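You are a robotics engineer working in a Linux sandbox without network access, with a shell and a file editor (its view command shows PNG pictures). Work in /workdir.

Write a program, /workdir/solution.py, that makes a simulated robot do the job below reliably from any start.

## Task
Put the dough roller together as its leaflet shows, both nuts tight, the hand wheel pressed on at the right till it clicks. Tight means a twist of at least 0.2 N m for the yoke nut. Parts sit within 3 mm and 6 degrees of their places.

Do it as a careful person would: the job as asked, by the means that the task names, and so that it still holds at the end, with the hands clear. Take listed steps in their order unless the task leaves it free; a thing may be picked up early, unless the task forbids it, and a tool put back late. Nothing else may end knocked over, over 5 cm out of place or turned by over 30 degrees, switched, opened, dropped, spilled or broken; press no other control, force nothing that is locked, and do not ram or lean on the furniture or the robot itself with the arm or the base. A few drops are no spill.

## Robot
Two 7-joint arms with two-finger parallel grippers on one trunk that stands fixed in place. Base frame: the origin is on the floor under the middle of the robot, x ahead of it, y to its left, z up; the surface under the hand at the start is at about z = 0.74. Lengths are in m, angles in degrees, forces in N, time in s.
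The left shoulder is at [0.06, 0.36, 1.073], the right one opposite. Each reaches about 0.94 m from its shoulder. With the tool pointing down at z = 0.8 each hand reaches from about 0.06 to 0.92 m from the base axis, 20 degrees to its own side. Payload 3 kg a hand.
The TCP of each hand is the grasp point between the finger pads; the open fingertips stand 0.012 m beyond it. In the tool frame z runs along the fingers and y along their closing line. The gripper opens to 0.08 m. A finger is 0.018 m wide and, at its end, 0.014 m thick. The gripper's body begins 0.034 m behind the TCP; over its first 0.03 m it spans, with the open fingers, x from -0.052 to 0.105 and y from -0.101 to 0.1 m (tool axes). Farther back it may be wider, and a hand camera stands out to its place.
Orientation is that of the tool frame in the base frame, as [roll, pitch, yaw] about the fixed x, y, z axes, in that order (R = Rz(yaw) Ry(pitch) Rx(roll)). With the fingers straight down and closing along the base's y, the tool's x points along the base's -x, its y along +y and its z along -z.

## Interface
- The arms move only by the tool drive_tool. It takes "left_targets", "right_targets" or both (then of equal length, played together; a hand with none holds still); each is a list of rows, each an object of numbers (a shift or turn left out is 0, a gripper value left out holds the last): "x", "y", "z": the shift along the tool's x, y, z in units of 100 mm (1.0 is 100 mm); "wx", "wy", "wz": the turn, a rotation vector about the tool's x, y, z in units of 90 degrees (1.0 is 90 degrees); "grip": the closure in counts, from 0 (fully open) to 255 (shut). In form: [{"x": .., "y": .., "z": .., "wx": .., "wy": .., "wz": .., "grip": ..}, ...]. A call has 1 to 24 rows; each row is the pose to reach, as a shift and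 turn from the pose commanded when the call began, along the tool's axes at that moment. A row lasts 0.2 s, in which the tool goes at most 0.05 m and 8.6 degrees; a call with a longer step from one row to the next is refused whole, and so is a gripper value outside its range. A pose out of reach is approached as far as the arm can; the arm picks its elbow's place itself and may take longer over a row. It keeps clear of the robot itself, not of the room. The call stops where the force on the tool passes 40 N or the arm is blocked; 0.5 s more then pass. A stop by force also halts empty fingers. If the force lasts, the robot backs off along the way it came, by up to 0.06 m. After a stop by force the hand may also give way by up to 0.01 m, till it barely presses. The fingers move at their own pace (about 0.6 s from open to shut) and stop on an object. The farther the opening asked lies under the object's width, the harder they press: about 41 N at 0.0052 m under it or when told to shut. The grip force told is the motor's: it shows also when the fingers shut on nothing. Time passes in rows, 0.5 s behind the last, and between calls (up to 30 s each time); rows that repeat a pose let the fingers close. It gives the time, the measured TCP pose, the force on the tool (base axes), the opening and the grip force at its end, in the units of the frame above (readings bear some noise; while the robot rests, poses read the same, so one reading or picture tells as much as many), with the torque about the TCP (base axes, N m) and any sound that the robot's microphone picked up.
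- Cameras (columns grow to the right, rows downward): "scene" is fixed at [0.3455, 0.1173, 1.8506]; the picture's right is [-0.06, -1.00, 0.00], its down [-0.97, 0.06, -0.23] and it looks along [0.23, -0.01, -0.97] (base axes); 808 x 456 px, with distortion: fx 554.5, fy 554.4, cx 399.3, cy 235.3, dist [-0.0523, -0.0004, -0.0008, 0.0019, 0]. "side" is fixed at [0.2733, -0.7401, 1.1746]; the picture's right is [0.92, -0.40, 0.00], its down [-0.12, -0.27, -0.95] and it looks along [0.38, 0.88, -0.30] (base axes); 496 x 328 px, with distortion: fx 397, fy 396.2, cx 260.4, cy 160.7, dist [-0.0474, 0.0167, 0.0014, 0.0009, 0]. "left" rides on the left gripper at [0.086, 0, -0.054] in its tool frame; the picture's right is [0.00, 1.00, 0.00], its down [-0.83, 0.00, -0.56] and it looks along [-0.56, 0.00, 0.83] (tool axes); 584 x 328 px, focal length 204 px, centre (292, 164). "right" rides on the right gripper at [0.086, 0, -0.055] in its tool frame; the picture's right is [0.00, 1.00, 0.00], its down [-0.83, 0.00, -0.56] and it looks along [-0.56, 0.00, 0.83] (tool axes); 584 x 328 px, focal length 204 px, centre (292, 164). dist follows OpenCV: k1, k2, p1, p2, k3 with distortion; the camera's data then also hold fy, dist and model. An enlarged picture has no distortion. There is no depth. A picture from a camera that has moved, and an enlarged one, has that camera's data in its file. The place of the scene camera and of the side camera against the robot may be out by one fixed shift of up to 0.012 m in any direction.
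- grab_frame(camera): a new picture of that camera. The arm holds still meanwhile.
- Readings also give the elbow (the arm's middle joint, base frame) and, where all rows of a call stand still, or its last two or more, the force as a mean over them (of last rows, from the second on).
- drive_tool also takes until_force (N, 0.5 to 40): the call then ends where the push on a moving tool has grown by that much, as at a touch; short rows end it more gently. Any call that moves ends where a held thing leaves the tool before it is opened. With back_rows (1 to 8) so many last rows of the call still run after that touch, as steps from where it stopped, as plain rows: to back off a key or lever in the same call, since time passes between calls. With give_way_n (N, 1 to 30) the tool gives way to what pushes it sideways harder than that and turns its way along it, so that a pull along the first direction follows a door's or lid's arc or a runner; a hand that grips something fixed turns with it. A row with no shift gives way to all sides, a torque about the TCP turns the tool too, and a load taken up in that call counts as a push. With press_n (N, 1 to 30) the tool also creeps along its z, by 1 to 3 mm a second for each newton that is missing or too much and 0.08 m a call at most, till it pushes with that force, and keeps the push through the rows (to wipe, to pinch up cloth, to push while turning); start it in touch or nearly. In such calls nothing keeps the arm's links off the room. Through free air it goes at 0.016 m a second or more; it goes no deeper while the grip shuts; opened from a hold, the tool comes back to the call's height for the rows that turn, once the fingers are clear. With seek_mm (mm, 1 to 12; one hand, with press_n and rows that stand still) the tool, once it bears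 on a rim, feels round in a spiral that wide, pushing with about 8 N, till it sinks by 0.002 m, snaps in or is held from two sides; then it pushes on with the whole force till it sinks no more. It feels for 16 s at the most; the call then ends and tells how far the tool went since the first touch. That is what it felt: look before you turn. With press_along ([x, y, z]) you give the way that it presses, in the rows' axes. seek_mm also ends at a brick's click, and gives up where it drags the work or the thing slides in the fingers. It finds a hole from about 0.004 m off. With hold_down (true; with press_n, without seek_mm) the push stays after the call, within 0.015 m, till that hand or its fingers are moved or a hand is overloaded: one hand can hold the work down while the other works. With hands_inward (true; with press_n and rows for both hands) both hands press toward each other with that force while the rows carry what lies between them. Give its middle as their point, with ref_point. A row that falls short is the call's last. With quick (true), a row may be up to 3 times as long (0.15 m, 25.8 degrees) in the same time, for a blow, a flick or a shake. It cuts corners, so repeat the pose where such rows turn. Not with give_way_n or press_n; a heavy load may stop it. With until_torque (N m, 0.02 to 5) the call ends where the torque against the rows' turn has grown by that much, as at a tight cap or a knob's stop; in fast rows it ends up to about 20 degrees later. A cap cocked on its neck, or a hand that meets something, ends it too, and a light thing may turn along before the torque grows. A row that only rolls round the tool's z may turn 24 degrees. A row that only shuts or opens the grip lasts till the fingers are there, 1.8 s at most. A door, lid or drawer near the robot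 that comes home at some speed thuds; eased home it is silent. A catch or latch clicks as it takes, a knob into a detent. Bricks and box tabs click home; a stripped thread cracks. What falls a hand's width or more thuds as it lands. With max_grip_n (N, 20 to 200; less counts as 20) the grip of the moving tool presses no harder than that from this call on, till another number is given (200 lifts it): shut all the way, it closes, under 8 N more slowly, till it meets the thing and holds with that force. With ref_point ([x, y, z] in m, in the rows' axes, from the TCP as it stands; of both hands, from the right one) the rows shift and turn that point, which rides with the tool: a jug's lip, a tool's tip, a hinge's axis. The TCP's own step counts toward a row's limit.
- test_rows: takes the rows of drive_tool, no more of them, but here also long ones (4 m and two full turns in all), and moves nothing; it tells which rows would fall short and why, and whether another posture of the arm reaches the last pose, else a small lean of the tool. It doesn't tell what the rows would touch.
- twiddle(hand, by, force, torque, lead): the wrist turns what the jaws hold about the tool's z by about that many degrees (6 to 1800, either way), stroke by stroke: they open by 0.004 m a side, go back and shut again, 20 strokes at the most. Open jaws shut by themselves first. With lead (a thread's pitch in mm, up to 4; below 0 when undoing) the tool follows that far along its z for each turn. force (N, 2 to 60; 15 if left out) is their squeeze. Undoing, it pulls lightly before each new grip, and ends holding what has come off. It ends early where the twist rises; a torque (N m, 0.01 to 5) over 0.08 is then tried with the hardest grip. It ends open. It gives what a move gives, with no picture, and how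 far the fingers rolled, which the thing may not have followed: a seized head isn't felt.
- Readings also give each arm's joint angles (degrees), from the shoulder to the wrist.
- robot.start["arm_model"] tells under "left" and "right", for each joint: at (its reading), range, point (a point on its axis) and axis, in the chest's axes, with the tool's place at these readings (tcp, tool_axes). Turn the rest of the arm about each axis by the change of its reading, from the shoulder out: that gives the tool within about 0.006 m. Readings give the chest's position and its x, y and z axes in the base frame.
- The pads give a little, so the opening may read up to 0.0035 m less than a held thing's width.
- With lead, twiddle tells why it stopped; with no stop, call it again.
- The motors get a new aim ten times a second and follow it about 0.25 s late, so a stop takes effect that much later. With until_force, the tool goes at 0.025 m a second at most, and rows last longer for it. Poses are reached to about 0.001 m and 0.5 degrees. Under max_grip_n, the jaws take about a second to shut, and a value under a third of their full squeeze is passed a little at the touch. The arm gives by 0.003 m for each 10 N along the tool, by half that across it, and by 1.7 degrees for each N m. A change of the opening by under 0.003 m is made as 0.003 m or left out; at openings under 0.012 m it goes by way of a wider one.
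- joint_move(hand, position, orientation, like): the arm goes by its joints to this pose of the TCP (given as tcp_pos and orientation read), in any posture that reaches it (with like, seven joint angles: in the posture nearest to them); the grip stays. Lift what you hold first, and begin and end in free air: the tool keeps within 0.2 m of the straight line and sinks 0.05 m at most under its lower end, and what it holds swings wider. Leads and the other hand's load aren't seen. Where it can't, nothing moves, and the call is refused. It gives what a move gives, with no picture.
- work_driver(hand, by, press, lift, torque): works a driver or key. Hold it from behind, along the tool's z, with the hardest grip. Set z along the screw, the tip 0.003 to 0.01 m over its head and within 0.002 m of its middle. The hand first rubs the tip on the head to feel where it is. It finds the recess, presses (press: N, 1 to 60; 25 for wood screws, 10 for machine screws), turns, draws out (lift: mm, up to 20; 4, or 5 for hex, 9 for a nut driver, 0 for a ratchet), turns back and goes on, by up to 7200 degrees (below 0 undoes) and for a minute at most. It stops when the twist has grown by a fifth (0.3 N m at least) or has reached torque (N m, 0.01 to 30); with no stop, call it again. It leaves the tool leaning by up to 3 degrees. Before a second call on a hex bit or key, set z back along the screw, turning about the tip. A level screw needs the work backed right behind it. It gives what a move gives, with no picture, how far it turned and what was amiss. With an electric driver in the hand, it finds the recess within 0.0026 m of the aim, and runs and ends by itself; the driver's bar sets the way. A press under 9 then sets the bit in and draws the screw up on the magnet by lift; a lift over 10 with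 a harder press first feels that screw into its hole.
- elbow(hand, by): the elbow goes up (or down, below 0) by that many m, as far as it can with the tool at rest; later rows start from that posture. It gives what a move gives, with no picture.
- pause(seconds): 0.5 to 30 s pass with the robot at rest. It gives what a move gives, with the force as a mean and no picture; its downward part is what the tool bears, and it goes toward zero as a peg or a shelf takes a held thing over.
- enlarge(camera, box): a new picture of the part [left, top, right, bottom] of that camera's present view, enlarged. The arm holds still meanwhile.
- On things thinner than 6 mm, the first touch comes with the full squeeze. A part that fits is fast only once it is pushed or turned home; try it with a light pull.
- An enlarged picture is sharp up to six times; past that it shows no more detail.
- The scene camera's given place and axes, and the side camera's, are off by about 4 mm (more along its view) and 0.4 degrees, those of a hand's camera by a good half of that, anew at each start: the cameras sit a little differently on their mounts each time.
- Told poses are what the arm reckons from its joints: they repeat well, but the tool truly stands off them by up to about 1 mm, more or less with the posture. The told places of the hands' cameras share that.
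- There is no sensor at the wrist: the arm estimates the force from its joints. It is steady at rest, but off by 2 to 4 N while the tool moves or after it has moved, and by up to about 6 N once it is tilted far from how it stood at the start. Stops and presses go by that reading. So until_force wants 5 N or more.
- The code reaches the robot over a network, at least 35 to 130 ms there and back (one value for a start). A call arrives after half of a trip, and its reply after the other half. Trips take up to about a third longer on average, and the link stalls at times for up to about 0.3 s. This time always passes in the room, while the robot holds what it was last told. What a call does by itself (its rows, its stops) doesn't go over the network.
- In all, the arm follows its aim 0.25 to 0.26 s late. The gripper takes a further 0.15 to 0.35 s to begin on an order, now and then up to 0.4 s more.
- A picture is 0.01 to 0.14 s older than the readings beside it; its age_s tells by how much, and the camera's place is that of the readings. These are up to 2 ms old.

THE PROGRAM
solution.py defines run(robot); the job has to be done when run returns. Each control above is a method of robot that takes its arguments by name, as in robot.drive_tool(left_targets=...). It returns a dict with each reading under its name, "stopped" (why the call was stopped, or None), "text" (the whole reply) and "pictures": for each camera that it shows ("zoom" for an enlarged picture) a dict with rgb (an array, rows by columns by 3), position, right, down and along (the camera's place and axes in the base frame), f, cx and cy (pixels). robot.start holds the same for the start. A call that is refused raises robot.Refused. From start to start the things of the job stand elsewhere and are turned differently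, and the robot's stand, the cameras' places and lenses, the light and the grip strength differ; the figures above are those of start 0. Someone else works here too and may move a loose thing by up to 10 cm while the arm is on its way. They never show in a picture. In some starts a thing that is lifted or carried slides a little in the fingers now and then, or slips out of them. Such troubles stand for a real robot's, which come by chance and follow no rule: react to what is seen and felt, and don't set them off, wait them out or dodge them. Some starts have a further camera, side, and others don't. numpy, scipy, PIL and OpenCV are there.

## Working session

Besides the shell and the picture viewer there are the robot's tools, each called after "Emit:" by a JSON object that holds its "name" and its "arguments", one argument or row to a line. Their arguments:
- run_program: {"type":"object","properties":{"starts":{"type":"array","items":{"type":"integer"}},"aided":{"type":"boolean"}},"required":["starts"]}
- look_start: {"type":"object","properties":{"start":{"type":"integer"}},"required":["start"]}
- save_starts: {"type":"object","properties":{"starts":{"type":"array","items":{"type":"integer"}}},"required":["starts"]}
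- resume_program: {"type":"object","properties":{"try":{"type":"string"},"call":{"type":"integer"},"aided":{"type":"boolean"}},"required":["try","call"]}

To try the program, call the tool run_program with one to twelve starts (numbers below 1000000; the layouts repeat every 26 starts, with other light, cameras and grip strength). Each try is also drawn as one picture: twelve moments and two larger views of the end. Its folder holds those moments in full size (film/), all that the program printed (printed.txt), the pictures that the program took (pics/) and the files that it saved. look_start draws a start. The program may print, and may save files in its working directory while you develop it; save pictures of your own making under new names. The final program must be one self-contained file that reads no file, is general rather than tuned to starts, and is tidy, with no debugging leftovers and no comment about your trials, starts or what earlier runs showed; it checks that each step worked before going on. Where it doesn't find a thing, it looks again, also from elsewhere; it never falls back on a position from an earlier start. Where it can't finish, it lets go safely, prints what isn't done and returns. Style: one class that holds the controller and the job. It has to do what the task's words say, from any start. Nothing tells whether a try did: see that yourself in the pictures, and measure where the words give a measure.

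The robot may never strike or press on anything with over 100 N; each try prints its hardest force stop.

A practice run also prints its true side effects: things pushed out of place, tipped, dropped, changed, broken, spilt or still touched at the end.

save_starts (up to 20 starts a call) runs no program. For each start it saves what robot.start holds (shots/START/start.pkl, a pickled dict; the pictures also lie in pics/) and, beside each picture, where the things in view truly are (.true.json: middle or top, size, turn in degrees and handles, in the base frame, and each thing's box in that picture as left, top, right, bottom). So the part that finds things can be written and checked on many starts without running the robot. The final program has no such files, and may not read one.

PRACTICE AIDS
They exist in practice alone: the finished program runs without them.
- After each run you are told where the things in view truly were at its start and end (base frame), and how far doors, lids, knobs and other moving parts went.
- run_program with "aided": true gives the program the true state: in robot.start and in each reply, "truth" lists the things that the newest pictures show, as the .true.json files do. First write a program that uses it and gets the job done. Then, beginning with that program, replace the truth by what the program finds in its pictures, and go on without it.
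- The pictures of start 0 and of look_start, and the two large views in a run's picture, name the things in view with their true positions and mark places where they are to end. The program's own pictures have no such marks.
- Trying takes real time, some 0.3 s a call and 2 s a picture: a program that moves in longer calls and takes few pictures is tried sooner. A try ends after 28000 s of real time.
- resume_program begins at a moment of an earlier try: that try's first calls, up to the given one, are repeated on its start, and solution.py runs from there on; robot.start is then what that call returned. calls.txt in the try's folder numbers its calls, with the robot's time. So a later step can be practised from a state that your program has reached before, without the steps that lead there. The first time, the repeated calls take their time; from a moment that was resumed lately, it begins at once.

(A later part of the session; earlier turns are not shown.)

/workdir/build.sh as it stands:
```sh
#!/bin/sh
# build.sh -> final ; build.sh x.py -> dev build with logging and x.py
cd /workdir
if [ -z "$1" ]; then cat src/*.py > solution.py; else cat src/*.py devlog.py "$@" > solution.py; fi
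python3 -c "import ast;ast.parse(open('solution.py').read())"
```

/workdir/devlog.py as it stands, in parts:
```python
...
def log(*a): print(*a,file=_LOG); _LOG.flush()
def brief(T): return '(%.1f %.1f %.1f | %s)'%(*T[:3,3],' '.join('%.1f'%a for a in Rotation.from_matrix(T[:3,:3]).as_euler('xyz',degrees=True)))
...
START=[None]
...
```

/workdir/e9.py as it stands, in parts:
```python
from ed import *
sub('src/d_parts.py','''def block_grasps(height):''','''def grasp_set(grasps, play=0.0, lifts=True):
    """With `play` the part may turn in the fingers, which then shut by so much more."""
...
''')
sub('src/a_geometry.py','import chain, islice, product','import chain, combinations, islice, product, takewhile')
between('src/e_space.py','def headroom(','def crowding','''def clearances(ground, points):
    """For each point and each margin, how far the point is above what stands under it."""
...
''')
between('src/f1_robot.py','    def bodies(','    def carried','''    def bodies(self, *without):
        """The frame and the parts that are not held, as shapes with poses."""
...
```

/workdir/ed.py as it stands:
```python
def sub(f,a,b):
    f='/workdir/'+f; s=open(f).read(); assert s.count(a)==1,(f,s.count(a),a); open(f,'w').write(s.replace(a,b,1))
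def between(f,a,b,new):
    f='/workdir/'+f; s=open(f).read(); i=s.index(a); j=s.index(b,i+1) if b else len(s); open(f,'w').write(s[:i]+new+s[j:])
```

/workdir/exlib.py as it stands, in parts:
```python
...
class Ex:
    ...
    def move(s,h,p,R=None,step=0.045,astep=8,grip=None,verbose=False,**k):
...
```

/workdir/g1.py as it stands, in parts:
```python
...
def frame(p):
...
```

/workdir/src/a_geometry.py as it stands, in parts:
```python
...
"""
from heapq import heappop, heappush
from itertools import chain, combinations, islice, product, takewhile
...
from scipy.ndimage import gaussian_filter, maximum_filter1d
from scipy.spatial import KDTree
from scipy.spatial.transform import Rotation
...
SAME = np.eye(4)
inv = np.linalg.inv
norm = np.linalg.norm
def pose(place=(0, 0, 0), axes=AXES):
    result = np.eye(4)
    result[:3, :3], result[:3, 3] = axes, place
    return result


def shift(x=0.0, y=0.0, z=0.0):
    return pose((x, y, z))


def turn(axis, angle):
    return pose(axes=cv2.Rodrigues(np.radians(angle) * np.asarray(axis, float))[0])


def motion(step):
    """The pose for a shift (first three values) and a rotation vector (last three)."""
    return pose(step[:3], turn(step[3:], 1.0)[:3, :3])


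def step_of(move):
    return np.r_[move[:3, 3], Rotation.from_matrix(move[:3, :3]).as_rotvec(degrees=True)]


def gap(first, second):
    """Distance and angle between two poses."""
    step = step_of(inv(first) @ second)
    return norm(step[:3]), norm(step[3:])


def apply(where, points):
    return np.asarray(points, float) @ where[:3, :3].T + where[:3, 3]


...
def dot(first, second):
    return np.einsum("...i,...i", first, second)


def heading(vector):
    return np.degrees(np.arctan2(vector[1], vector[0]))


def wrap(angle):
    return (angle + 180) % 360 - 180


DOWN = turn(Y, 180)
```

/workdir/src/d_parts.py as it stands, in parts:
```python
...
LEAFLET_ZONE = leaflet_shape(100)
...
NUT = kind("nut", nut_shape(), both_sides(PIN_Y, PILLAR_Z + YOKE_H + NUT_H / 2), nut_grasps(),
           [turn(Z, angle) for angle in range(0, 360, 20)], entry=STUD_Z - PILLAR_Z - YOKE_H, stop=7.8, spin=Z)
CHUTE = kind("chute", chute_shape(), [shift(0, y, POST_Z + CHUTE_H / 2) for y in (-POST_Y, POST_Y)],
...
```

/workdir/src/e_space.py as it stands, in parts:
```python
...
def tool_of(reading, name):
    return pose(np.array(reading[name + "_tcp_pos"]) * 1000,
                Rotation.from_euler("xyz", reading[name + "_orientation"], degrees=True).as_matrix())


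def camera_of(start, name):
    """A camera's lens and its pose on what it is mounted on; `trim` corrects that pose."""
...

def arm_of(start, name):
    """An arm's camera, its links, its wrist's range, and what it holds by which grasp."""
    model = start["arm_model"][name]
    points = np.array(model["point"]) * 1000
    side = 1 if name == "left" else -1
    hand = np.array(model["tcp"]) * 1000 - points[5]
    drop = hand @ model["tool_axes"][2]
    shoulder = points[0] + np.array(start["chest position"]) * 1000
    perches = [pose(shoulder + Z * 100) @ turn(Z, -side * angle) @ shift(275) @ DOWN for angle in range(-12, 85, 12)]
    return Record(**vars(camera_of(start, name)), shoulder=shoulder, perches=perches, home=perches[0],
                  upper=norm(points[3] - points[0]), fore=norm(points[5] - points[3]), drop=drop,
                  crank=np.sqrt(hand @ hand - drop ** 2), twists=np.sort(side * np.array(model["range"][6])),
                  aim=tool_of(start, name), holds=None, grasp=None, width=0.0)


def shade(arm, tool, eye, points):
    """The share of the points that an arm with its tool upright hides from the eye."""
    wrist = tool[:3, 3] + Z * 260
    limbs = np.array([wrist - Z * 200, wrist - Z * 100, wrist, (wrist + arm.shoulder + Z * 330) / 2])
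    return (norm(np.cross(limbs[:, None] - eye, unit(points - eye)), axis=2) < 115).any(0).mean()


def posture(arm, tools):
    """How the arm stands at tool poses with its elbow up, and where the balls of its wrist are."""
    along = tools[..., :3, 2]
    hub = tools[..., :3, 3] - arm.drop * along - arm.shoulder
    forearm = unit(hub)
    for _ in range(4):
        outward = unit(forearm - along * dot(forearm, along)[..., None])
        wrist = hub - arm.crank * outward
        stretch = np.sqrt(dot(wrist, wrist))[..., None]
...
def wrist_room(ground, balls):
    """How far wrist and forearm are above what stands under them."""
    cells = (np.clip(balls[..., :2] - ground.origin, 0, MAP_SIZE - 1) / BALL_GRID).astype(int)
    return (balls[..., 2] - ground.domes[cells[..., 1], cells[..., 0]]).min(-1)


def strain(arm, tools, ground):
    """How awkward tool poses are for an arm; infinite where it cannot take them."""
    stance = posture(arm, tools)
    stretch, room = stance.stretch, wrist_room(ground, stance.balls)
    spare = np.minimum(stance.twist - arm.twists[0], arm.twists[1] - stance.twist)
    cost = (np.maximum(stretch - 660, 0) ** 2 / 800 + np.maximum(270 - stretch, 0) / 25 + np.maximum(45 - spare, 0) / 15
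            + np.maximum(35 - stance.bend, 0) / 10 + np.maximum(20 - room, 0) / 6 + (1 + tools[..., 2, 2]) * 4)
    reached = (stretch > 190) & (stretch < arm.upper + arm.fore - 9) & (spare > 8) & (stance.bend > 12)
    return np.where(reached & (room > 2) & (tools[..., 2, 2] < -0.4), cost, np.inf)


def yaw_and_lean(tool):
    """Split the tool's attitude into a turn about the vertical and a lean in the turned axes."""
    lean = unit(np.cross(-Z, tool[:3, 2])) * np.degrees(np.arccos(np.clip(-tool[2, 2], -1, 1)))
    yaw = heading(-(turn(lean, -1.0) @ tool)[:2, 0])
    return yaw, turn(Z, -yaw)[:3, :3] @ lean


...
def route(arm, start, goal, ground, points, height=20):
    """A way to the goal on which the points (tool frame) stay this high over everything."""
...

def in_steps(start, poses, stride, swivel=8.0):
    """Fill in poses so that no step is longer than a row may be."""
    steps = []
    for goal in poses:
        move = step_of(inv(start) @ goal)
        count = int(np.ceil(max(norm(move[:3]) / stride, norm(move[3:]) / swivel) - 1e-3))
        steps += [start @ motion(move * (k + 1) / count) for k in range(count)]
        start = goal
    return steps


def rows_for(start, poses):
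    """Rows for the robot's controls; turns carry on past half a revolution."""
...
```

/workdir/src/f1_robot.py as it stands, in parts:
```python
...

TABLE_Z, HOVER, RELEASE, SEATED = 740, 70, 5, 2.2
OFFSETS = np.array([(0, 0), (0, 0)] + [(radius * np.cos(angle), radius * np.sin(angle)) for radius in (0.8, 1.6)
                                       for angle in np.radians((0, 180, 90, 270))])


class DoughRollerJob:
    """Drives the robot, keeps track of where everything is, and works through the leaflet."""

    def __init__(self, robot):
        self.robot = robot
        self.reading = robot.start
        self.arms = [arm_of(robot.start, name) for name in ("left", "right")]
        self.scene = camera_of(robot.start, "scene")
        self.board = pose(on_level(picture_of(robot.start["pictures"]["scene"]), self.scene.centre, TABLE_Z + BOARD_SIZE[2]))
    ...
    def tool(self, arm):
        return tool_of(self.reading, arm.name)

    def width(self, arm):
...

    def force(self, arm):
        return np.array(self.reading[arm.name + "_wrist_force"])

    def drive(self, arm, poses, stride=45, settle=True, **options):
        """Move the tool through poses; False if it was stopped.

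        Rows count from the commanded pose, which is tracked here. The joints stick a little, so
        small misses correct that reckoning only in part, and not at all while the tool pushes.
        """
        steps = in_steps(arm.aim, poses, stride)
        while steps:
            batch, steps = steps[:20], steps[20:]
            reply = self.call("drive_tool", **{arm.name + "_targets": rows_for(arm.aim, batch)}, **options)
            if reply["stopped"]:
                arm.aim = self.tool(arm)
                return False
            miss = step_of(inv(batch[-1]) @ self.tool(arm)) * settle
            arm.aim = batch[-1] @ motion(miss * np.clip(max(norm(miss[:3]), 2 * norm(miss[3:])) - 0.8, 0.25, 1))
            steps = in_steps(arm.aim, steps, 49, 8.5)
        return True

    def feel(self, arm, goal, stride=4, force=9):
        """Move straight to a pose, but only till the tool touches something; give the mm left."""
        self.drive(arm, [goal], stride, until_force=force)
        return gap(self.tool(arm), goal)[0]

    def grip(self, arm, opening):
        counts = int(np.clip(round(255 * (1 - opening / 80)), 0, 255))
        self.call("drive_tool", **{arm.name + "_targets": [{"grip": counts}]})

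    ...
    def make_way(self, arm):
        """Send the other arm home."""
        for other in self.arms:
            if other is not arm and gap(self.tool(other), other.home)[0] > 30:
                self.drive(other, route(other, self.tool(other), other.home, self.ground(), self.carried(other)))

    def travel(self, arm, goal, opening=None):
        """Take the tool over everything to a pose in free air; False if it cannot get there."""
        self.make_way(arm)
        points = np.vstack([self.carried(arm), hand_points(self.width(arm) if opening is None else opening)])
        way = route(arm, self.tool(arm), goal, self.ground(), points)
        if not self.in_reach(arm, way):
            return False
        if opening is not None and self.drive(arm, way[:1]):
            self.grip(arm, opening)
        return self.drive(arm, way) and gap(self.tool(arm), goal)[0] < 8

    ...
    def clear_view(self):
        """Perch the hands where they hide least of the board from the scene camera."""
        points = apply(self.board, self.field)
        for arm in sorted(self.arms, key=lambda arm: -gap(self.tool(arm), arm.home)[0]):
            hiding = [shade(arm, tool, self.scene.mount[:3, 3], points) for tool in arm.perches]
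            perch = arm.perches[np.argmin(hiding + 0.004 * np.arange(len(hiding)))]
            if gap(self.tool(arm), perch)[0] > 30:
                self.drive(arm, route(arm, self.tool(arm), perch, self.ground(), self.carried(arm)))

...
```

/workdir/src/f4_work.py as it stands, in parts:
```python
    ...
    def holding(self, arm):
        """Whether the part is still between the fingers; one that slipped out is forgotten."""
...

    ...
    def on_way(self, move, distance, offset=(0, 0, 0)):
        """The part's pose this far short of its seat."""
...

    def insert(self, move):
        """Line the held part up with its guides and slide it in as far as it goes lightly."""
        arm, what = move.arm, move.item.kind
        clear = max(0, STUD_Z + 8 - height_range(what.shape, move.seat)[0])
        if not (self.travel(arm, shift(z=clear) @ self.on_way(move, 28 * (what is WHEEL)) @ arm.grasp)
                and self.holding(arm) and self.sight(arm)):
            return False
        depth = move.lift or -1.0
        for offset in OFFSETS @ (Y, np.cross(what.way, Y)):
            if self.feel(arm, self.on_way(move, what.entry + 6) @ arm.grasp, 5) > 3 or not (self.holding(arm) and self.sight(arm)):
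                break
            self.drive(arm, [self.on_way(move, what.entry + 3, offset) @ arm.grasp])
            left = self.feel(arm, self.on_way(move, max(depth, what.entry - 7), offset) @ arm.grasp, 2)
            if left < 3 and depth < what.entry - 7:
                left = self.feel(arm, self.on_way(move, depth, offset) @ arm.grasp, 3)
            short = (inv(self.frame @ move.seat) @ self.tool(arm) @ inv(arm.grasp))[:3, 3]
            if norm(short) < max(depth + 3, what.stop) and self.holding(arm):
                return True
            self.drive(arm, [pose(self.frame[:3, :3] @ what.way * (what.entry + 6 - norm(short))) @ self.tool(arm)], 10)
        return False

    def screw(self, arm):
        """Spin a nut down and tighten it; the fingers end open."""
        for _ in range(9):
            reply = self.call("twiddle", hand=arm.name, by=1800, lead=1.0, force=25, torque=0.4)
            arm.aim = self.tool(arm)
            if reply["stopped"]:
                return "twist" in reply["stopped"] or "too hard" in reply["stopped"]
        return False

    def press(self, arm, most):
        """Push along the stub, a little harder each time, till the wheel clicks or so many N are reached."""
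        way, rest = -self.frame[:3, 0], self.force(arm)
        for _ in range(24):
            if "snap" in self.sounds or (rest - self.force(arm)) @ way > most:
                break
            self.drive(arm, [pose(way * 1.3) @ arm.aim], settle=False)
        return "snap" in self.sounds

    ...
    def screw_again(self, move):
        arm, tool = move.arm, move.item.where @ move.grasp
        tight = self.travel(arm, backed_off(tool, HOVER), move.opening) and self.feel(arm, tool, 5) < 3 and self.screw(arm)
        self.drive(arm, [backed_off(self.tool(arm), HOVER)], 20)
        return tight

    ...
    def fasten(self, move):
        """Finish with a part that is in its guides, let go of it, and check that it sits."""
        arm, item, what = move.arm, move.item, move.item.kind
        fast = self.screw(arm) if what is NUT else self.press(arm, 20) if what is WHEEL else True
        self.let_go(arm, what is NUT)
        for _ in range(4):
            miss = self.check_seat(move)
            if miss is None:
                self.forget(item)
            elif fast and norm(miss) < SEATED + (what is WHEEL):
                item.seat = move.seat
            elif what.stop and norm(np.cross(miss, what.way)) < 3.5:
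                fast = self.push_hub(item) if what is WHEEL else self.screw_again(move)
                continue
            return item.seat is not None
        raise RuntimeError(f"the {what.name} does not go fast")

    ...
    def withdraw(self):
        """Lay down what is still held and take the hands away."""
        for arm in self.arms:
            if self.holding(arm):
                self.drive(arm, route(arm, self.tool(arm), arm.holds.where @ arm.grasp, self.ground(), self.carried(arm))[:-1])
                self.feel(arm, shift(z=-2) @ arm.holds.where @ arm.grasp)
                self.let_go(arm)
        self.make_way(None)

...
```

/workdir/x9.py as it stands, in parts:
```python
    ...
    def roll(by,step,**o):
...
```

```bash
cd /workdir
python3 - <<'E'
from ed import *
sub('src/a_geometry.py','from scipy.spatial import KDTree','from scipy.optimize import least_squares\nfrom scipy.spatial import KDTree')
between('src/e_space.py','def arm_of','def shade','''def arm_of(start, name):
    """An arm's camera, its links and joints, its resting places, and what it holds by which grasp."""
    model = start["arm_model"][name]
    points = np.array(model["point"]) * 1000
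    side = 1 if name == "left" else -1
    hand = np.array(model["tcp"]) * 1000 - points[5]
    drop = hand @ model["tool_axes"][2]
    shoulder = points[0] + np.array(start["chest position"]) * 1000
    perches = [pose(shoulder + Z * 100) @ turn(Z, -side * angle) @ shift(275) @ DOWN for angle in range(-12, 73, 12)]
    return Record(**vars(camera_of(start, name)), shoulder=shoulder, perches=perches, home=perches[0],
                  joints=list(zip(points, model["axis"], model["at"])), twists=np.sort(side * np.array(model["range"][6])),
                  upper=norm(points[3] - points[0]), fore=norm(points[5] - points[3]), drop=drop,
                  crank=np.sqrt(hand @ hand - drop ** 2), aim=tool_of(start, name), holds=None, grasp=None, width=0.0)


def hand_motion(arm, angles):
    """How the hand moves from where the arm's model has it when the joints go to these angles."""
    result = SAME
    for (point, axis, told), angle in zip(arm.joints, angles):
        result = result @ pose(point) @ turn(axis, angle - told) @ pose(-point)
    return result


def elbow_up(arm, angles):
    """The joint angles that leave the hand where it is with the elbow on top."""
    back = inv(hand_motion(arm, angles))
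    return least_squares(lambda trial: np.r_[step_of(back @ hand_motion(arm, trial)), trial[2]], angles).x


''')
sub('src/f1_robot.py','''    def feel(self''','''    def fly(self, arm, way):
        """Follow a route piece by piece; the elbow wanders sideways and is put back on top each time."""
        steps = in_steps(arm.aim, way, 45)
        for first in range(0, len(steps), 8):
            piece = steps[first:first + 8]
            if not self.drive(arm, piece):
                return False
            if abs(self.joints(arm)[2]) > 12 and gap(self.tool(arm), piece[-1])[0] < 8:
                self.raise_elbow(arm, piece[-1])
        return True

    def raise_elbow(self, arm, tool):
        attitude = Rotation.from_matrix(tool[:3, :3]).as_euler("xyz", degrees=True)
        with suppress(self.robot.Refused):
            reply = self.call("joint_move", hand=arm.name, position=(tool[:3, 3] / 1000).tolist(),
                              orientation=attitude.tolist(), like=elbow_up(arm, self.joints(arm)).tolist())
            arm.aim = self.tool(arm) if reply["stopped"] else tool

    def feel(self''')
sub('src/f1_robot.py','''    def force(self''','''    def joints(self, arm):
        return np.array(self.reading[arm.name + "_joint angles"])

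    def force(self''')
sub('src/a_geometry.py','from heapq','from contextlib import suppress\nfrom heapq')
sub('src/f1_robot.py','self.drive(other, route(','self.fly(other, route(')
sub('src/f1_robot.py','return self.drive(arm, way) and','return self.fly(arm, way) and')
sub('src/f1_robot.py','self.drive(arm, route(arm, self.tool(arm), perch','self.fly(arm, route(arm, self.tool(arm), perch')
sub('src/f4_work.py','self.drive(arm, route(','self.fly(arm, route(')
E
cat > x11.py <<'E'
def run(robot):
    START[0]=robot.start; job=DoughRollerJob(robot)
    job.leaflet=(LEAFLET_ZONE,shift(2000,0,0)); job.frame=shift(2000,0,0)
    raw=job.call
    def call(control,**k):
        n=k.get('hand') or ('left' if 'left_targets' in k else 'right'); arm=job.arms[n=='right']
        q0=job.joints(arm); t0=job.reading['time']
        r=raw(control,**k); q=job.joints(arm); ex=''
        if control=='joint_move':
            T=job.tool(arm); c=np.array(robot.start['chest position'])*1000; tcp=np.array(robot.start['arm_model'][n]['tcp'])*1000
            mid=apply(hand_motion(arm,(q0+q)/2),tcp)-apply(hand_motion(arm,q),tcp)
            ex='like err %.1f pos err %s mid dev %s'%(abs(q-k['like']).max(),T[:3,3]-np.array(k['position'])*1000,mid)
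            if not hasattr(job,'shown'): job.shown=1; print(r['text'][:1500])
        print(control[:5],n[0],'dt %.1f'%(r['time']-t0),brief(job.tool(arm)),q.round().astype(int),r['stopped'] or '',ex)
        return r
    job.call=call
    for arm in job.arms:
        s=1 if arm.name=='left' else -1
        for name,goal in (('home',arm.home),('in',arm.perches[-1]),('far',pose((620,s*400,950))@turn(Z,-100*s)@DOWN),('near',pose((400,s*360,950))@turn(Z,s*60)@turn(X,s*25)@DOWN),('cross',pose((500,-100*s,950))@turn(Z,100*s)@DOWN),('home',arm.home))[:6 if s>0 else 3]:
            print(name,job.travel(arm,goal))
        T=job.tool(arm); job.call('drive_tool',**{arm.name+'_targets':[{},{}]}); print('still',gap(T,job.tool(arm)))
E
./build.sh x11.py
```

```text
(no output)
```

Emit:
{"name": "run_program", "arguments": {
  "starts": [10]
}}

```text
start 10: the program crashed; ended at 4 s after 3 calls; force stops 0; side effects: none; picture: runs/028_start10/film.png
truly, at the start (base frame, m): roller frame middle [0.668, -0.004, 0.818], turned -135.0 degrees; drive roller middle [0.92, 0.121, 0.772], turned -45.0 degrees; pressure roller middle [0.877, 0.177, 0.772], turned -45.0 degrees; bronze bearing middle [0.655, 0.201, 0.763], turned -126.0 degrees; blue spacer middle [0.857, 0.33, 0.77], turned -91.0 degrees; roller yoke middle [0.611, -0.202, 0.758], turned -134.0 degrees; dough chute middle [0.554, 0.088, 0.759], turned -123.0 degrees; bronze bearing middle [0.786, 0.078, 0.763], turned 166.0 degrees; blue spacer middle [0.638, 0.15, 0.77], turned 148.0 degrees; roller yoke middle [0.526, -0.219, 0.758], turned 144.0 degrees; dough chute middle [0.371, -0.095, 0.759], turned 78.0 degrees; yoke nut middle [0.504, -0.067, 0.759], turned 162.0 degrees;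 yoke nut middle [0.453, -0.182, 0.759], turned 87.0 degrees; hand wheel middle [0.473, -0.299, 0.792], turned 135.0 degrees; dough roller board middle [0.647, 0.018, 0.755], turned -135.0 degrees; dough roller leaflet middle [0.88, -0.2, 0.873], turned -132.0 degrees
truly, at the end (base frame, m): roller frame middle [0.668, -0.004, 0.818], turned -135.0 degrees; drive roller middle [0.92, 0.121, 0.772], turned -45.0 degrees; pressure roller middle [0.877, 0.177, 0.772], turned -45.0 degrees; bronze bearing middle [0.655, 0.201, 0.763], turned -126.0 degrees; blue spacer middle [0.857, 0.33, 0.77], turned -91.0 degrees; roller yoke middle [0.611, -0.202, 0.758], turned -134.0 degrees; dough chute middle [0.554, 0.088, 0.759], turned -123.0 degrees; bronze bearing middle [0.786, 0.078, 0.763], turned 166.0 degrees; blue spacer middle [0.638, 0.15, 0.77], turned 148.0 degrees; roller yoke middle [0.526, -0.219, 0.758], turned 144.0 degrees; dough chute middle [0.371, -0.095, 0.759], turned 78.0 degrees; yoke nut middle [0.504, -0.067, 0.759], turned 162.0 degrees; yoke nut middle [0.453, -0.182, 0.759], turned 87.0 degrees; hand wheel middle [0.473, -0.299, 0.792], turned 135.0 degrees; dough roller board middle [0.647, 0.018, 0.755], turned -135.0 degrees
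drive r dt 3.0 (355.7 -405.1 1160.5 | 179.9 0.1 169.4) [ -5 -48  -3 147  -2  81   4]  
drive r dt 0.9 (329.4 -416.6 1173.7 | 179.8 0.2 167.9) [ -6 -53  -4 148  -3  85   4]  
Traceback (most recent call last):
  File "solution.py", line 1936, in run
    print(name,job.travel(arm,goal))
               ~~~~~~~~~~^^^^^^^^^^
  File "solution.py", line 1867, in g
    try: r=f(self,*a,**k)
           ~^^^^^^^^^^^^^
  File "solution.py", line 1170, in travel
    if not self.in_reach(arm, way):
           ~~~~~~~~~~~~~^^^^^^^^^^
  File "solution.py", line 1133, in in_reach
    return "fall short" not in self.call("test_rows", **{arm.name + "_targets": rows})["text"]
                               ~~~~~~~~~^^^^^^^^^^^^^^^^^^^^^^^^^^^^^^^^^^^^^^^^^^^^^^
  File "solution.py", line 1930, in call
    print(control[:5],n[0],'dt %.1f'%(r['time']-t0),brief(job.tool(arm)),q.round().astype(int),r['stopped'] or '',ex)
                                      ~^^^^^^^^
KeyError: 'time'
```

```bash
cd /workdir; sed -i "s/r=raw(control,\*\*k); q=job.joints(arm); ex=''/r=raw(control,**k); q=job.joints(arm); ex=''\n        if control=='test_rows': return r/" x11.py; ./build.sh x11.py
```

```text
(no output)
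```

Emit:
{"name": "run_program", "arguments": {
  "starts": [10]
}}

```text
start 10: the program ran to its end; ended at 70 s after 47 calls; force stops 0; side effects: none; picture: runs/029_start10/film.png
truly, at the start (base frame, m): roller frame middle [0.668, -0.004, 0.818], turned -135.0 degrees; drive roller middle [0.92, 0.121, 0.772], turned -45.0 degrees; pressure roller middle [0.877, 0.177, 0.772], turned -45.0 degrees; bronze bearing middle [0.655, 0.201, 0.763], turned -126.0 degrees; blue spacer middle [0.857, 0.33, 0.77], turned -91.0 degrees; roller yoke middle [0.611, -0.202, 0.758], turned -134.0 degrees; dough chute middle [0.554, 0.088, 0.759], turned -123.0 degrees; bronze bearing middle [0.786, 0.078, 0.763], turned 166.0 degrees; blue spacer middle [0.638, 0.15, 0.77], turned 148.0 degrees; roller yoke middle [0.526, -0.219, 0.758], turned 144.0 degrees; dough chute middle [0.371, -0.095, 0.759], turned 78.0 degrees; yoke nut middle [0.504, -0.067, 0.759], turned 162.0 degrees; yoke nut middle [0.453, -0.182, 0.759], turned 87.0 degrees; hand wheel middle [0.473, -0.299, 0.792], turned 135.0 degrees; dough roller board middle [0.647, 0.018, 0.755], turned -135.0 degrees; dough roller leaflet middle [0.88, -0.2, 0.873], turned -132.0 degrees
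truly, at the end (base frame, m): roller frame middle [0.668, -0.004, 0.818], turned -135.0 degrees; drive roller middle [0.92, 0.121, 0.772], turned -45.0 degrees; pressure roller middle [0.877, 0.177, 0.772], turned -45.0 degrees; bronze bearing middle [0.655, 0.201, 0.763], turned -126.0 degrees; blue spacer middle [0.857, 0.33, 0.77], turned -91.0 degrees; roller yoke middle [0.611, -0.202, 0.758], turned -134.0 degrees; dough chute middle [0.554, 0.088, 0.759], turned -123.0 degrees; bronze bearing middle [0.786, 0.078, 0.763], turned 166.0 degrees; blue spacer middle [0.638, 0.15, 0.77], turned 148.0 degrees; roller yoke middle [0.526, -0.219, 0.758], turned 144.0 degrees; dough chute middle [0.371, -0.095, 0.759], turned 78.0 degrees; yoke nut middle [0.504, -0.067, 0.759], turned 162.0 degrees; yoke nut middle [0.453, -0.182, 0.759], turned 87.0 degrees; hand wheel middle [0.473, -0.299, 0.792], turned 135.0 degrees; dough roller leaflet middle [0.88, -0.2, 0.873], turned -132.0 degrees
415.9 285.4 950.1 | 159.0 0.0 -172.4) [  9 -16  10 154 -20  52  40]  
drive l dt 2.1 (434.8 199.6 950.4 | 164.1 -0.3 128.0) [ 20 -15   6 157 -24  33  -6]  
drive l dt 2.2 (453.5 114.6 950.4 | 168.7 0.0 68.7) [ 36  -7  -4 151  -6  25 -74]  
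drive l dt 2.1 (471.9 28.5 950.2 | 173.1 0.1 9.3) [  41    4   -3  134    8   37 -139]  
drive l dt 2.3 (490.5 -57.5 950.9 | 177.7 0.0 -50.3) [  42   17    2  115    2   49 -188]  
drive l dt 1.3 (499.8 -100.1 949.9 | -179.9 -0.3 -80.1) [  32   23   16  106   -8   51 -209]  
joint l dt 0.8 (500.0 -99.9 949.7 | -179.9 -0.3 -80.0) [  32   23   16  106   -8   51 -209]  like err 15.6 pos err [ 0.   0.1 -0.3] mid dev [ 0.01 -0.    0.05]
cross True
drive l dt 2.4 (467.6 -1.7 991.5 | -179.9 -0.2 -28.5) [  31    5   11  125   -1   50 -166]  
drive l dt 2.1 (430.9 109.6 1040.7 | 179.8 -0.3 30.3) [  25  -16    9  140    2   55 -118]  
drive l dt 2.2 (393.2 221.4 1088.3 | -179.8 -0.2 89.2) [ 13 -35   9 149   5  66 -73]  
drive l dt 2.1 (392.9 331.2 1137.3 | -179.7 0.0 148.1) [ -6 -42   8 146   6  75 -33]  
drive l dt 1.8 (328.7 417.0 1173.5 | 179.9 0.0 -167.7) [-22 -53   7 148   5  86  -6]  
home True
drive l dt 0.9 (329.3 417.4 1173.4 | 179.9 0.0 -168.2) [-22 -53   6 148   5  86  -6]  
still (np.float64(0.728010988928008), np.float64(0.49999999999999273))
drive r dt 1.1 (329.1 -417.2 1173.3 | 179.9 -0.1 167.9) [ -6 -53  -4 148  -3  86   4]  
home True
drive r dt 2.3 (288.3 -205.9 1172.1 | -179.8 -0.3 -146.9) [ 18 -54  11 147   9  86  -9]  
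drive r dt 1.9 (144.5 -99.2 1172.8 | -179.8 0.0 -107.9) [ 40 -58  21 147  18  89 -21]  
joint r dt 1.7 (145.3 -98.5 1173.3 | -179.9 0.0 -108.2) [ 74 -53  -1 148  -1  85   1]  like err 1.3 pos err [ 0.22 -0.14  0.2 ] mid dev [-2.62 -5.75  6.72]
in True
drive r dt 2.3 (344.0 -172.8 1098.6 | 179.7 0.1 -98.6) [ 65 -44 -27 150 -19  72 -31]  
joint r dt 1.7 (343.9 -172.5 1098.7 | -179.8 0.3 -98.7) [ 33 -39   0 151   0  68 -48]  like err 0.5 pos err [ 0.16 -0.08 -0.17] mid dev [-2.2  -1.91  8.2 ]
drive r dt 2.1 (484.8 -314.4 1013.6 | -180.0 0.1 -87.9) [ 27 -18 -20 146  -8  51 -80]  
joint r dt 1.4 (484.5 -313.9 1013.6 | -179.9 0.0 -88.0) [  6 -17   0 146   0  51 -86]  like err 0.3 pos err [ 0.13 -0.04 -0.2 ] mid dev [ 0.5  -0.32  2.17]
drive r dt 1.7 (620.7 -400.5 949.9 | -180.0 -0.1 -80.0) [   1   11   -5  123    1   46 -105]  
far True
drive r dt 1.0 (620.3 -400.1 949.6 | -179.9 -0.2 -80.0) [   1   11   -5  124    1   45 -105]  
still (np.float64(0.6403124237432222), np.float64(0.14142134726242708))
```

```bash
cd /workdir; python3 - <<'E'
from ed import *
# ---- robot
between('src/f1_robot.py','    def drive(self','    def fly(self','''    def drive(self, arm, poses, stride=45, swivel=8.0, settle=True, **options):
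        """Move the tool through poses; False if it was stopped.

        Rows count from the commanded pose, which is tracked here. The joints stick a little, so
        small misses correct that reckoning only in part, and not at all while the tool pushes.
        """
        steps = in_steps(arm.aim, poses, stride, swivel)
        while steps:
            batch, steps = steps[:24], steps[24:]
            reply = self.call("drive_tool", **{arm.name + "_targets": rows_for(arm.aim, batch)}, **options)
            if reply["stopped"]:
                arm.aim = self.tool(arm)
                return False
            miss = step_of(inv(batch[-1]) @ self.tool(arm)) * settle
            arm.aim = batch[-1] @ motion(miss * np.clip(max(norm(miss[:3]), 2 * norm(miss[3:])) - 0.8, 0.25, 1))
            steps = in_steps(arm.aim, steps, 49, 8.5)
        return True

''')
sub('src/f1_robot.py','in_steps(arm.aim, way, 45)','in_steps(arm.aim, way, 45, 8)')
sub('src/e_space.py','stride, swivel=8.0):','stride, swivel):')
sub('src/f1_robot.py','''    def grip(self''','''    def roll(self, arm, angle, swivel=13, **options):
        """Roll the tool about its own axis; give the angle that it made."""
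        start = arm.aim
        self.drive(arm, [start @ turn(Z, angle * k / 4) for k in range(1, 5)], swivel=swivel, settle=False, **options)
        return angle / 2 + wrap(heading((inv(start) @ arm.aim)[:2, 0]) - angle / 2)

    def place_at(self, arm, height):
        """Aim the tool, upright, at this height over the spot where it stands."""
        attitude = turn(Z, yaw_and_lean(arm.aim)[0]) @ DOWN
        self.drive(arm, [shift(*self.tool(arm)[:2, 3], height) @ attitude], settle=False)

    def grip(self''')
between('src/f1_robot.py','TABLE_Z, HOVER','class Dough','''TABLE_Z, HOVER, RELEASE, SEATED = 740, 70, 5, 2.2
THREAD_START, PITCH, STROKE = 6.0, 1.0, 240
OFFSETS = np.array([(0, 0), (0, 0)] + [(radius * np.cos(angle), radius * np.sin(angle))
                                       for radius, first in ((0.8, 0), (1.4, 45), (1.9, 0))
                                       for angle in np.radians(first + np.array((0, 180, 90, 270)))])


''')
# ---- nut
between('src/f4_work.py','    def screw(self','    def press(self','''    def wind_back(self, arm, stroke, swivel):
        """Roll the wrist back so that a stroke will fit in the middle of its range."""
        return self.roll(arm, posture(arm, arm.aim).twist - arm.twists.mean() - stroke / 2, swivel)

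    def start_thread(self, move):
        """Turn a nut back and then forward on its stud, and try with a light pull whether the thread took."""
        arm = move.arm
        self.place_at(arm, min(self.tool(arm)[2, 3], (self.on_way(move, THREAD_START) @ arm.grasp)[2, 3]) - 1.5)
        turned = self.wind_back(arm, 300, 15) + self.roll(arm, 300, until_torque=0.4)
        height = self.tool(arm)[2, 3]
        self.place_at(arm, height + 3.5)
        if self.tool(arm)[2, 3] < height + 1.2:
            return True
        self.roll(arm, -turned, 20)
        return False

    def screw(self, move):
        """Spin a nut down stroke by stroke till the twist holds up; the fingers end open.

        Friction in the wrist can end a stroke too, so an early stop has to come again and again.
        """
        arm, turns, stops = move.arm, 0, 0
        top, bottom = self.tool(arm)[2, 3], (self.on_way(move, 0) @ arm.grasp)[2, 3]
        for _ in range(20):
            self.place_at(arm, max(top - turns * PITCH, bottom))
            self.grip(arm, 40)
            if stops >= (2 if turns * PITCH > THREAD_START - 1.3 else 5):
                return True
            self.wind_back(arm, STROKE, 22)
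            self.grip(arm, 0)
            if abs(self.width(arm) - arm.width) > 2:
                break
            turns += self.roll(arm, STROKE, until_torque=0.35 if turns * PITCH < THREAD_START else 0.25) / 360
            stops = stops + 1 if "torque" in (self.reading["stopped"] or "") else 0
        self.grip(arm, 40)
        return False

''')
sub('src/f4_work.py','''            if norm(short) < max(depth + 3, what.stop) and self.holding(arm):
                return True
            self.drive(arm, [pose(self.frame[:3, :3] @ what.way * (what.entry + 6 - norm(short))) @ self.tool(arm)], 10)
''','''            if norm(short) < max(depth + 3, what.stop) and self.holding(arm) and (what is not NUT or self.start_thread(move)):
                return True
            self.drive(arm, [pose(self.frame[:3, :3] @ what.way * (what.entry + 6 - norm(short))) @ self.tool(arm)], 10)
''')
sub('src/f4_work.py','and self.screw(arm)\n','and self.screw(move)\n')
sub('src/f4_work.py','fast = self.screw(arm) if','fast = self.screw(move) if')
sub('src/d_parts.py','stop=7.8','stop=8.8')
# ---- other arm, stretch
between('src/e_space.py','def strain','def yaw_and_lean','''def strain(arm, tools, ground):
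    """How awkward tool poses are for an arm while the other is at home; infinite where it cannot take them."""
    stance = posture(arm, tools)
    stretch, room = stance.stretch, wrist_room(ground, stance.balls)
    spare = np.minimum(stance.twist - arm.twists[0], arm.twists[1] - stance.twist)
    reach, other = stance.balls[..., 0, :2] - arm.shoulder[:2], arm.home[:2, 3] * (1, -1) - arm.shoulder[:2]
    offset = other - reach * np.minimum(reach @ other / dot(reach, reach), 1)[..., None]
    apart = np.sqrt(dot(offset, offset))
    cost = (np.maximum(stretch - 660, 0) ** 2 / 800 + np.maximum(270 - stretch, 0) / 20 + np.maximum(45 - spare, 0) / 15
            + np.maximum(35 - stance.bend, 0) / 10 + np.maximum(20 - room, 0) / 6 + np.maximum(330 - apart, 0) / 20
            + (1 + tools[..., 2, 2]) * 4)
    reached = (stretch > 220) & (stretch < arm.upper + arm.fore - 9) & (spare > 8) & (stance.bend > 12) & (apart > 230)
    return np.where(reached & (room > 2) & (tools[..., 2, 2] < -0.4), cost, np.inf)


''')
E
python3 - <<'E'
import re,glob
for f in sorted(glob.glob('/workdir/runs/025_*/log.txt')):
    L=open(f).read().split('\n')
    for i,l in enumerate(L):
        if 'meet the other arm' in l:
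            nxt=[m for m in L[i+1:i+3] if 'travel' in m]
            print(f[14:26],l.strip()[:20],l[l.index('fall short'):][:110],nxt[0][-70:] if nxt else '')
E
python3 lg.py 025_start12 | tail -4; python3 lg.py 025_start8 | tail -12; python3 lg.py 025_start6 | tail -5
```

```text
025_start3/l ! 233 test_rows left fall short: row 23, 24 (row 23: the arm would meet the other arm; short by 0.03 m and 6.0 degrees; no clear po   < travel FAILED cpu 0.1 left (364.2 -303.1 970.3 | 180.0 0.0 30.0)
025_start3/l ! 234 test_rows left fall short: row 21, 22, 23, 24 (row 21: the arm would meet the other arm; short by 0.019 m and 1.0 degrees; no   < travel FAILED cpu 0.1 left (181.3 -329.5 970.3 | 180.0 0.0 165.0)
025_start5/l ! 143 test_rows righ fall short: row 8, 9, 10 (row 8: the arm would meet the other arm; short by 0.019 m and 7.0 degrees; another p  < travel FAILED cpu 0.1 right (473.1 345.5 928.7 | 179.5 15.0 180.0)
held <move hand wheel left cost 1.3 lift 0.0 w 12/27 to S(101.8 0.0 66.7 |  #429 S0.46/90,F0.49 f1.0 S0.00/0,F0.56 **insert FAILED cpu 1.** **review #437 t1066** 
held <move hand wheel left cost 1.3 lift 0.0 w 12/27 to S(101.8 0.0 66.7 |  #448 S0.48/100,F0.44 f2.7 S0.00/0,F0.56 **insert FAILED cpu 2.** **review #456 t1084** 
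held <move hand wheel left cost 1.3 lift 0.0 w 12/27 to S(101.8 0.0 66.7 |  #467 S0.48/100,F0.43 f2.3 S0.00/0,F0.30 **insert FAILED cpu 1.** **review #475 t1102** 
held <move hand wheel left cost 1.3 lift 0.0 w 12/27 to S(101.8 0.0 66.7 |  #486 f2.8
<move yoke left cost 1.5 lift 0.0 w 20/36 to (549.8 148.5 757.2 | 0.0 0.0 - #715 L0.61/67 f0.9 f0.5 f2.5 L0.74/90 
<move yoke left cost 0.2 lift 0.0 w 60/76 to S(-75.0 0.0 116.6 | 0.0 0.0 18 #732 L0.54/59 f0.3 f0.2 S0.57/52,F0.44 f0.3 S0.52/54,F0.47 f0.7 f2.1 C0.73/95 [ 0.28 -0.33 -0.09] 
<move nut left cost 0.8 lift 0.0 w 28/44 to S(75.0 19.2 129.6 | 0.0 0.0 -60 #755 L0.46/33 f0.4 f1.0 S0.46/27,F0.42 f0.8 S0.40/26,F0.44 f5.0 !776 twiddle left  fingers rolled: 1030.0 / strokes: 7 !777 twiddle left  fingers rolled: 920.0 / strokes: 6 !778 twiddle left  fingers rolled: 845.0 / strokes: 8 !779 twiddle left  fingers rolled: 578.0 / strokes: 7 !780 twiddle left the twist at the wrist rose to the torque asked for fingers rolled: 481.0 / strokes: 7 C0.42/30 [ 0.16  0.12  0.28] 
<move nut left cost 2.3 lift 0.0 w 28/44 to S(-75.0 19.2 129.6 | 0.0 0.0 0. #782 L0.60/54 f0.3 f0.5 S0.36/31,F0.50 f0.5 S0.33/29,F0.46 f5.2 !803 twiddle left  fingers rolled: 1100.0 / strokes: 7 !804 twiddle left  fingers rolled: 910.0 / strokes: 6 !805 twiddle left the twist at the wrist rose to the torque asked for fingers rolled: 217.0 / strokes: 4 C0.58/49 [ 0.01 -0.02  0.44] 
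<move chute left cost 0.7 lift 0.0 w 14/30 to S(0.0 -48.0 84.7 | 0.0 0.0 0. #807 L0.70/155 f0.6 f0.4 S0.57/114,F0.42 f0.4 S0.59/110,F0.29 f0.4 f1.1 C0.38/115 [-0.4  -0.18 -0.12] 
<move chute left cost 0.8 lift 0.0 w 14/30 to S(0.0 48.0 84.7 | 0.0 0.0 180 #830 L0.68/146 f0.6 f0.3 S0.55/103,F0.50 f0.2 S0.54/101,F0.42 f0.2 f1.2 C0.56/106 [-0.07 -0.03 -0.13] 
<move hand wheel right cost 0.4 lift 0.0 w 11/27 to S(101.8 0.0 66.7 | 20.0 #853 L0.53/126 f0.8 f0.9 !866 test_rows right  right hand would fall short: row 16, 17 (row 16: the arm would meet the other arm; short by 0.03  **travel FAILED cpu 0.** **insert FAILED cpu 0.** **review #866 t1461** 
held <move hand wheel right cost 0.1 lift 0.0 w 12/27 to S(101.8 0.0 66.7 | #879 !881 test_rows right  right hand would fall short: row 23, 24 (row 23: the arm would meet the other arm; short by 0.057 **travel FAILED cpu 0.** **insert FAILED cpu 0.** **review #881 t1474** 
held <move hand wheel right cost 0.1 lift 0.0 w 12/27 to S(101.8 0.0 66.7 | #892 !894 test_rows right  right hand would fall short: row 23, 24 (row 23: the arm would meet the other arm; short by 0.058 **travel FAILED cpu 0.** **insert FAILED cpu 0.** **review #894 t1482** 
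held <move hand wheel right cost 0.1 lift 0.0 w 12/27 to S(101.8 0.0 66.7 | #905 !907 test_rows right  right hand would fall short: row 23, 24 (row 23: the arm would meet the other arm; short by 0.057 **travel FAILED cpu 0.** **insert FAILED cpu 0.** **review #907 t1489** 
held <move hand wheel right cost 0.1 lift 0.0 w 12/27 to S(101.8 0.0 66.7 | #918 !920 test_rows right  right hand would fall short: row 23, 24 (row 23: the arm would meet the other arm; short by 0.058 **travel FAILED cpu 0.** **insert FAILED cpu 0.** **review #920 t1496** 
held <move hand wheel right cost 0.1 lift 0.0 w 12/27 to S(101.8 0.0 66.7 | #931 f2.1
<move pressure roller left cost 0.1 lift 0.0 w 36/52 to S(0.0 0.0 103.3 | 0 #194 L0.57/104 f0.8 f0.1 S0.50/72,F0.59 f0.5 S0.47/68,F0.61 f0.2 f1.5 C0.57/96 [-0.5   0.21  0.  ] 
<move yoke left cost 1.2 lift 0.0 w 60/76 to S(75.0 0.0 116.6 | 0.0 0.0 0.0 #218 L0.74/107 f1.0 f0.5 S0.57/81,F0.56 f0.4 S0.57/86,F0.57 f0.4 f0.8 C0.79/117 [-0.03  0.03 -0.58] !243 test_rows right  right hand would fall short: row 18, 19, 20, 21, 22 (row 18: the arm would meet the other arm; sh !244 test_rows right  right hand would fall short: row 18, 19, 20, 21, 22 (row 18: the arm would meet the other arm; sh !245 test_rows right  right hand would fall short: row 21, 22, 23, 24 (row 21: the arm would meet the other arm; short  !246 test_rows right  right hand would fall short: row 18, 19, 20, 21, 22, 23, 24 (row 18: the arm would meet the other !247 test_rows right  right hand would fall short: row 18, 19, 20, 21, 22 (row 18: the arm would meet the other arm; sh !248 test_rows right  right hand would fall short: row 18, 19, 20, 21, 22 (row 18: the arm would meet the other arm; sh 
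<move yoke left cost 3.1 lift 0.0 w 60/76 to S(-75.0 0.0 116.6 | 0.0 0.0 18 #241 L0.63/83 f0.1 f0.5 S0.60/97,F0.68 f0.5 S0.58/95,F0.65 f0.2 f1.8 C0.85/120 [-0.17 -0.12  0.11] 
<move nut left cost 1.3 lift 0.0 w 28/44 to S(75.0 19.2 129.6 | 0.0 0.0 -20 #273 L0.59/52 f0.3 f0.8 S0.49/36,F0.61 f0.8 S0.50/36,F0.62 f4.4 !293 twiddle left  fingers rolled: 980.0 / strokes: 6 !294 twiddle left  fingers rolled: 900.0 / strokes: 6 !295 twiddle left the twist at the wrist rose to the torque asked for fingers rolled: 780.0 / strokes: 7 C0.56/45 [ 0.16 -0.21  0.36] 
<move nut left cost 4.7 lift 0.0 w 28/44 to S(-75.0 19.2 129.6 | 0.0 0.0 0. #297 L0.52/42 f0.6 f0.5 S0.51/43,F0.57 f0.5 S0.46/40,F0.54 f4.2 !317 twiddle left the arm was blocked (arm near the robot's body); the commanded pose is now the measured one fingers r **screw FAILED cpu 0.0** C0.51/42 [ 1.22 -0.73  7.79] f0.5 !325 twiddle left  fingers rolled: 920.0 / strokes: 6 !326 twiddle left the arm was blocked (arm near the robot's body); the commanded pose is now the measured one fingers r **screw FAILED cpu 0.1** C0.51/37 [-0.69 -0.78  1.25] f0.8 !334 twiddle left  fingers rolled: 880.0 / strokes: 6 !335 twiddle left  fingers rolled: 520.0 / strokes: 6 !336 twiddle left the arm was blocked (arm near the robot's body); the commanded pose is now the measured one fingers r **screw FAILED cpu 0.1** C0.44/35 [ 0.79  1.29  1.99] f1.1 !344 twiddle left the arm was blocked (arm near the robot's body); the commanded pose is now the measured one fingers r **screw FAILED cpu 0.0** C0.51/40 [ 0.1  -0.25  0.48] f0.5 !352 twiddle left  fingers rolled: 324.0 / strokes: 6 !353 twiddle left the arm was blocked; the commanded pose is now the measured one fingers rolled: 86.0 / strokes: 2 **screw FAILED cpu 0.0** !354 drive_tool left stopped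 in row 3 (left hand): the held thing left the tool; the commanded pose is now the measuredTraceback (most recent call last):
  File "<stdin>", line 7, in <module>
ValueError: substring not found
```

```bash
cd /workdir; grep -n "travel FAILED\|plan_held\|< plan " runs/025_start8/log.txt | tail -14 | cut -c1-220; grep -n "travel FAILED" runs/025_start[356]/log.txt | cut -c1-200; ls runs/025_start8/state* | tail -2; ls runs/025_start6/state* | tail -3; ls runs/025_start12/state* | tail -2; ls runs/025_start11/state* | tail -6;  ls runs/025_start9/state* | tail -3
```

```text
1323:> plan_held #879 t1469 <move hand wheel right cost 0.4 lift 0.0 w 11/27 grasp (22.7 37.5 4.3 | 149.8 6.9 -4.0) to S(101.8 0.0 66.7 | 20.0 0.0 0.0)> 0
1324:< plan_held <move hand wheel right cost 0.1 lift 0.0 w 12/27 grasp (22.9 37.5 4.4 | 149.9 7.0 -3.6) to S(101.8 0.0 66.7 | 20.0 0.0 0.0)> cpu 1.1
1327: < travel FAILED cpu 0.1 right (356.0 361.6 948.8 | 170.0 7.7 -177.8)
1335:> plan_held #892 t1477 <move hand wheel right cost 0.1 lift 0.0 w 12/27 grasp (22.9 37.5 4.4 | 149.9 7.0 -3.6) to S(101.8 0.0 66.7 | 20.0 0.0 0.0)> 1
1336:< plan_held <move hand wheel right cost 0.1 lift 0.0 w 12/27 grasp (22.9 37.5 4.4 | 149.9 7.0 -3.6) to S(101.8 0.0 66.7 | 20.0 0.0 0.0)> cpu 1.1
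1339: < travel FAILED cpu 0.1 right (355.8 361.8 948.8 | 170.0 7.7 -177.8)
1347:> plan_held #905 t1484 <move hand wheel right cost 0.1 lift 0.0 w 12/27 grasp (22.9 37.5 4.4 | 149.9 7.0 -3.6) to S(101.8 0.0 66.7 | 20.0 0.0 0.0)> 2
1348:< plan_held <move hand wheel right cost 0.1 lift 0.0 w 12/27 grasp (22.9 37.5 4.4 | 149.9 7.0 -3.6) to S(101.8 0.0 66.7 | 20.0 0.0 0.0)> cpu 1.1
1351: < travel FAILED cpu 0.1 right (356.0 361.5 948.8 | 170.0 7.7 -177.8)
1359:> plan_held #918 t1492 <move hand wheel right cost 0.1 lift 0.0 w 12/27 grasp (22.9 37.5 4.4 | 149.9 7.0 -3.6) to S(101.8 0.0 66.7 | 20.0 0.0 0.0)> 3
1360:< plan_held <move hand wheel right cost 0.1 lift 0.0 w 12/27 grasp (22.9 37.5 4.4 | 149.9 7.0 -3.6) to S(101.8 0.0 66.7 | 20.0 0.0 0.0)> cpu 1.1
1363: < travel FAILED cpu 0.1 right (355.9 361.6 948.8 | 170.0 7.7 -177.8)
1371:> plan_held #931 t1499 <move hand wheel right cost 0.1 lift 0.0 w 12/27 grasp (22.9 37.5 4.4 | 149.9 7.0 -3.6) to S(101.8 0.0 66.7 | 20.0 0.0 0.0)> 4
1372:< plan_held <move hand wheel right cost 0.1 lift 0.0 w 12/27 grasp (22.9 37.5 4.4 | 149.9 7.0 -3.6) to S(101.8 0.0 66.7 | 20.0 0.0 0.0)> cpu 1.1
runs/025_start3/log.txt:276:  < travel FAILED cpu 0.1 left (364.2 -303.1 970.3 | 180.0 0.0 30.0)
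runs/025_start3/log.txt:278:  < travel FAILED cpu 0.1 left (181.3 -329.5 970.3 | 180.0 0.0 165.0)
runs/025_start5/log.txt:200: < travel FAILED cpu 0.1 right (473.1 345.5 928.7 | 179.5 15.0 180.0)
runs/025_start8/state0830.pkl
runs/025_start8/state0853.pkl
runs/025_start6/state0241.pkl
runs/025_start6/state0273.pkl
runs/025_start6/state0297.pkl
runs/025_start12/state0356.pkl
runs/025_start12/state0379.pkl
runs/025_start11/state0465.pkl
runs/025_start11/state0491.pkl
runs/025_start11/state0514.pkl
runs/025_start11/state0529.pkl
runs/025_start11/state0541.pkl
runs/025_start11/state0553.pkl
runs/025_start9/state0443.pkl
runs/025_start9/state0481.pkl
runs/025_start9/state0504.pkl
```

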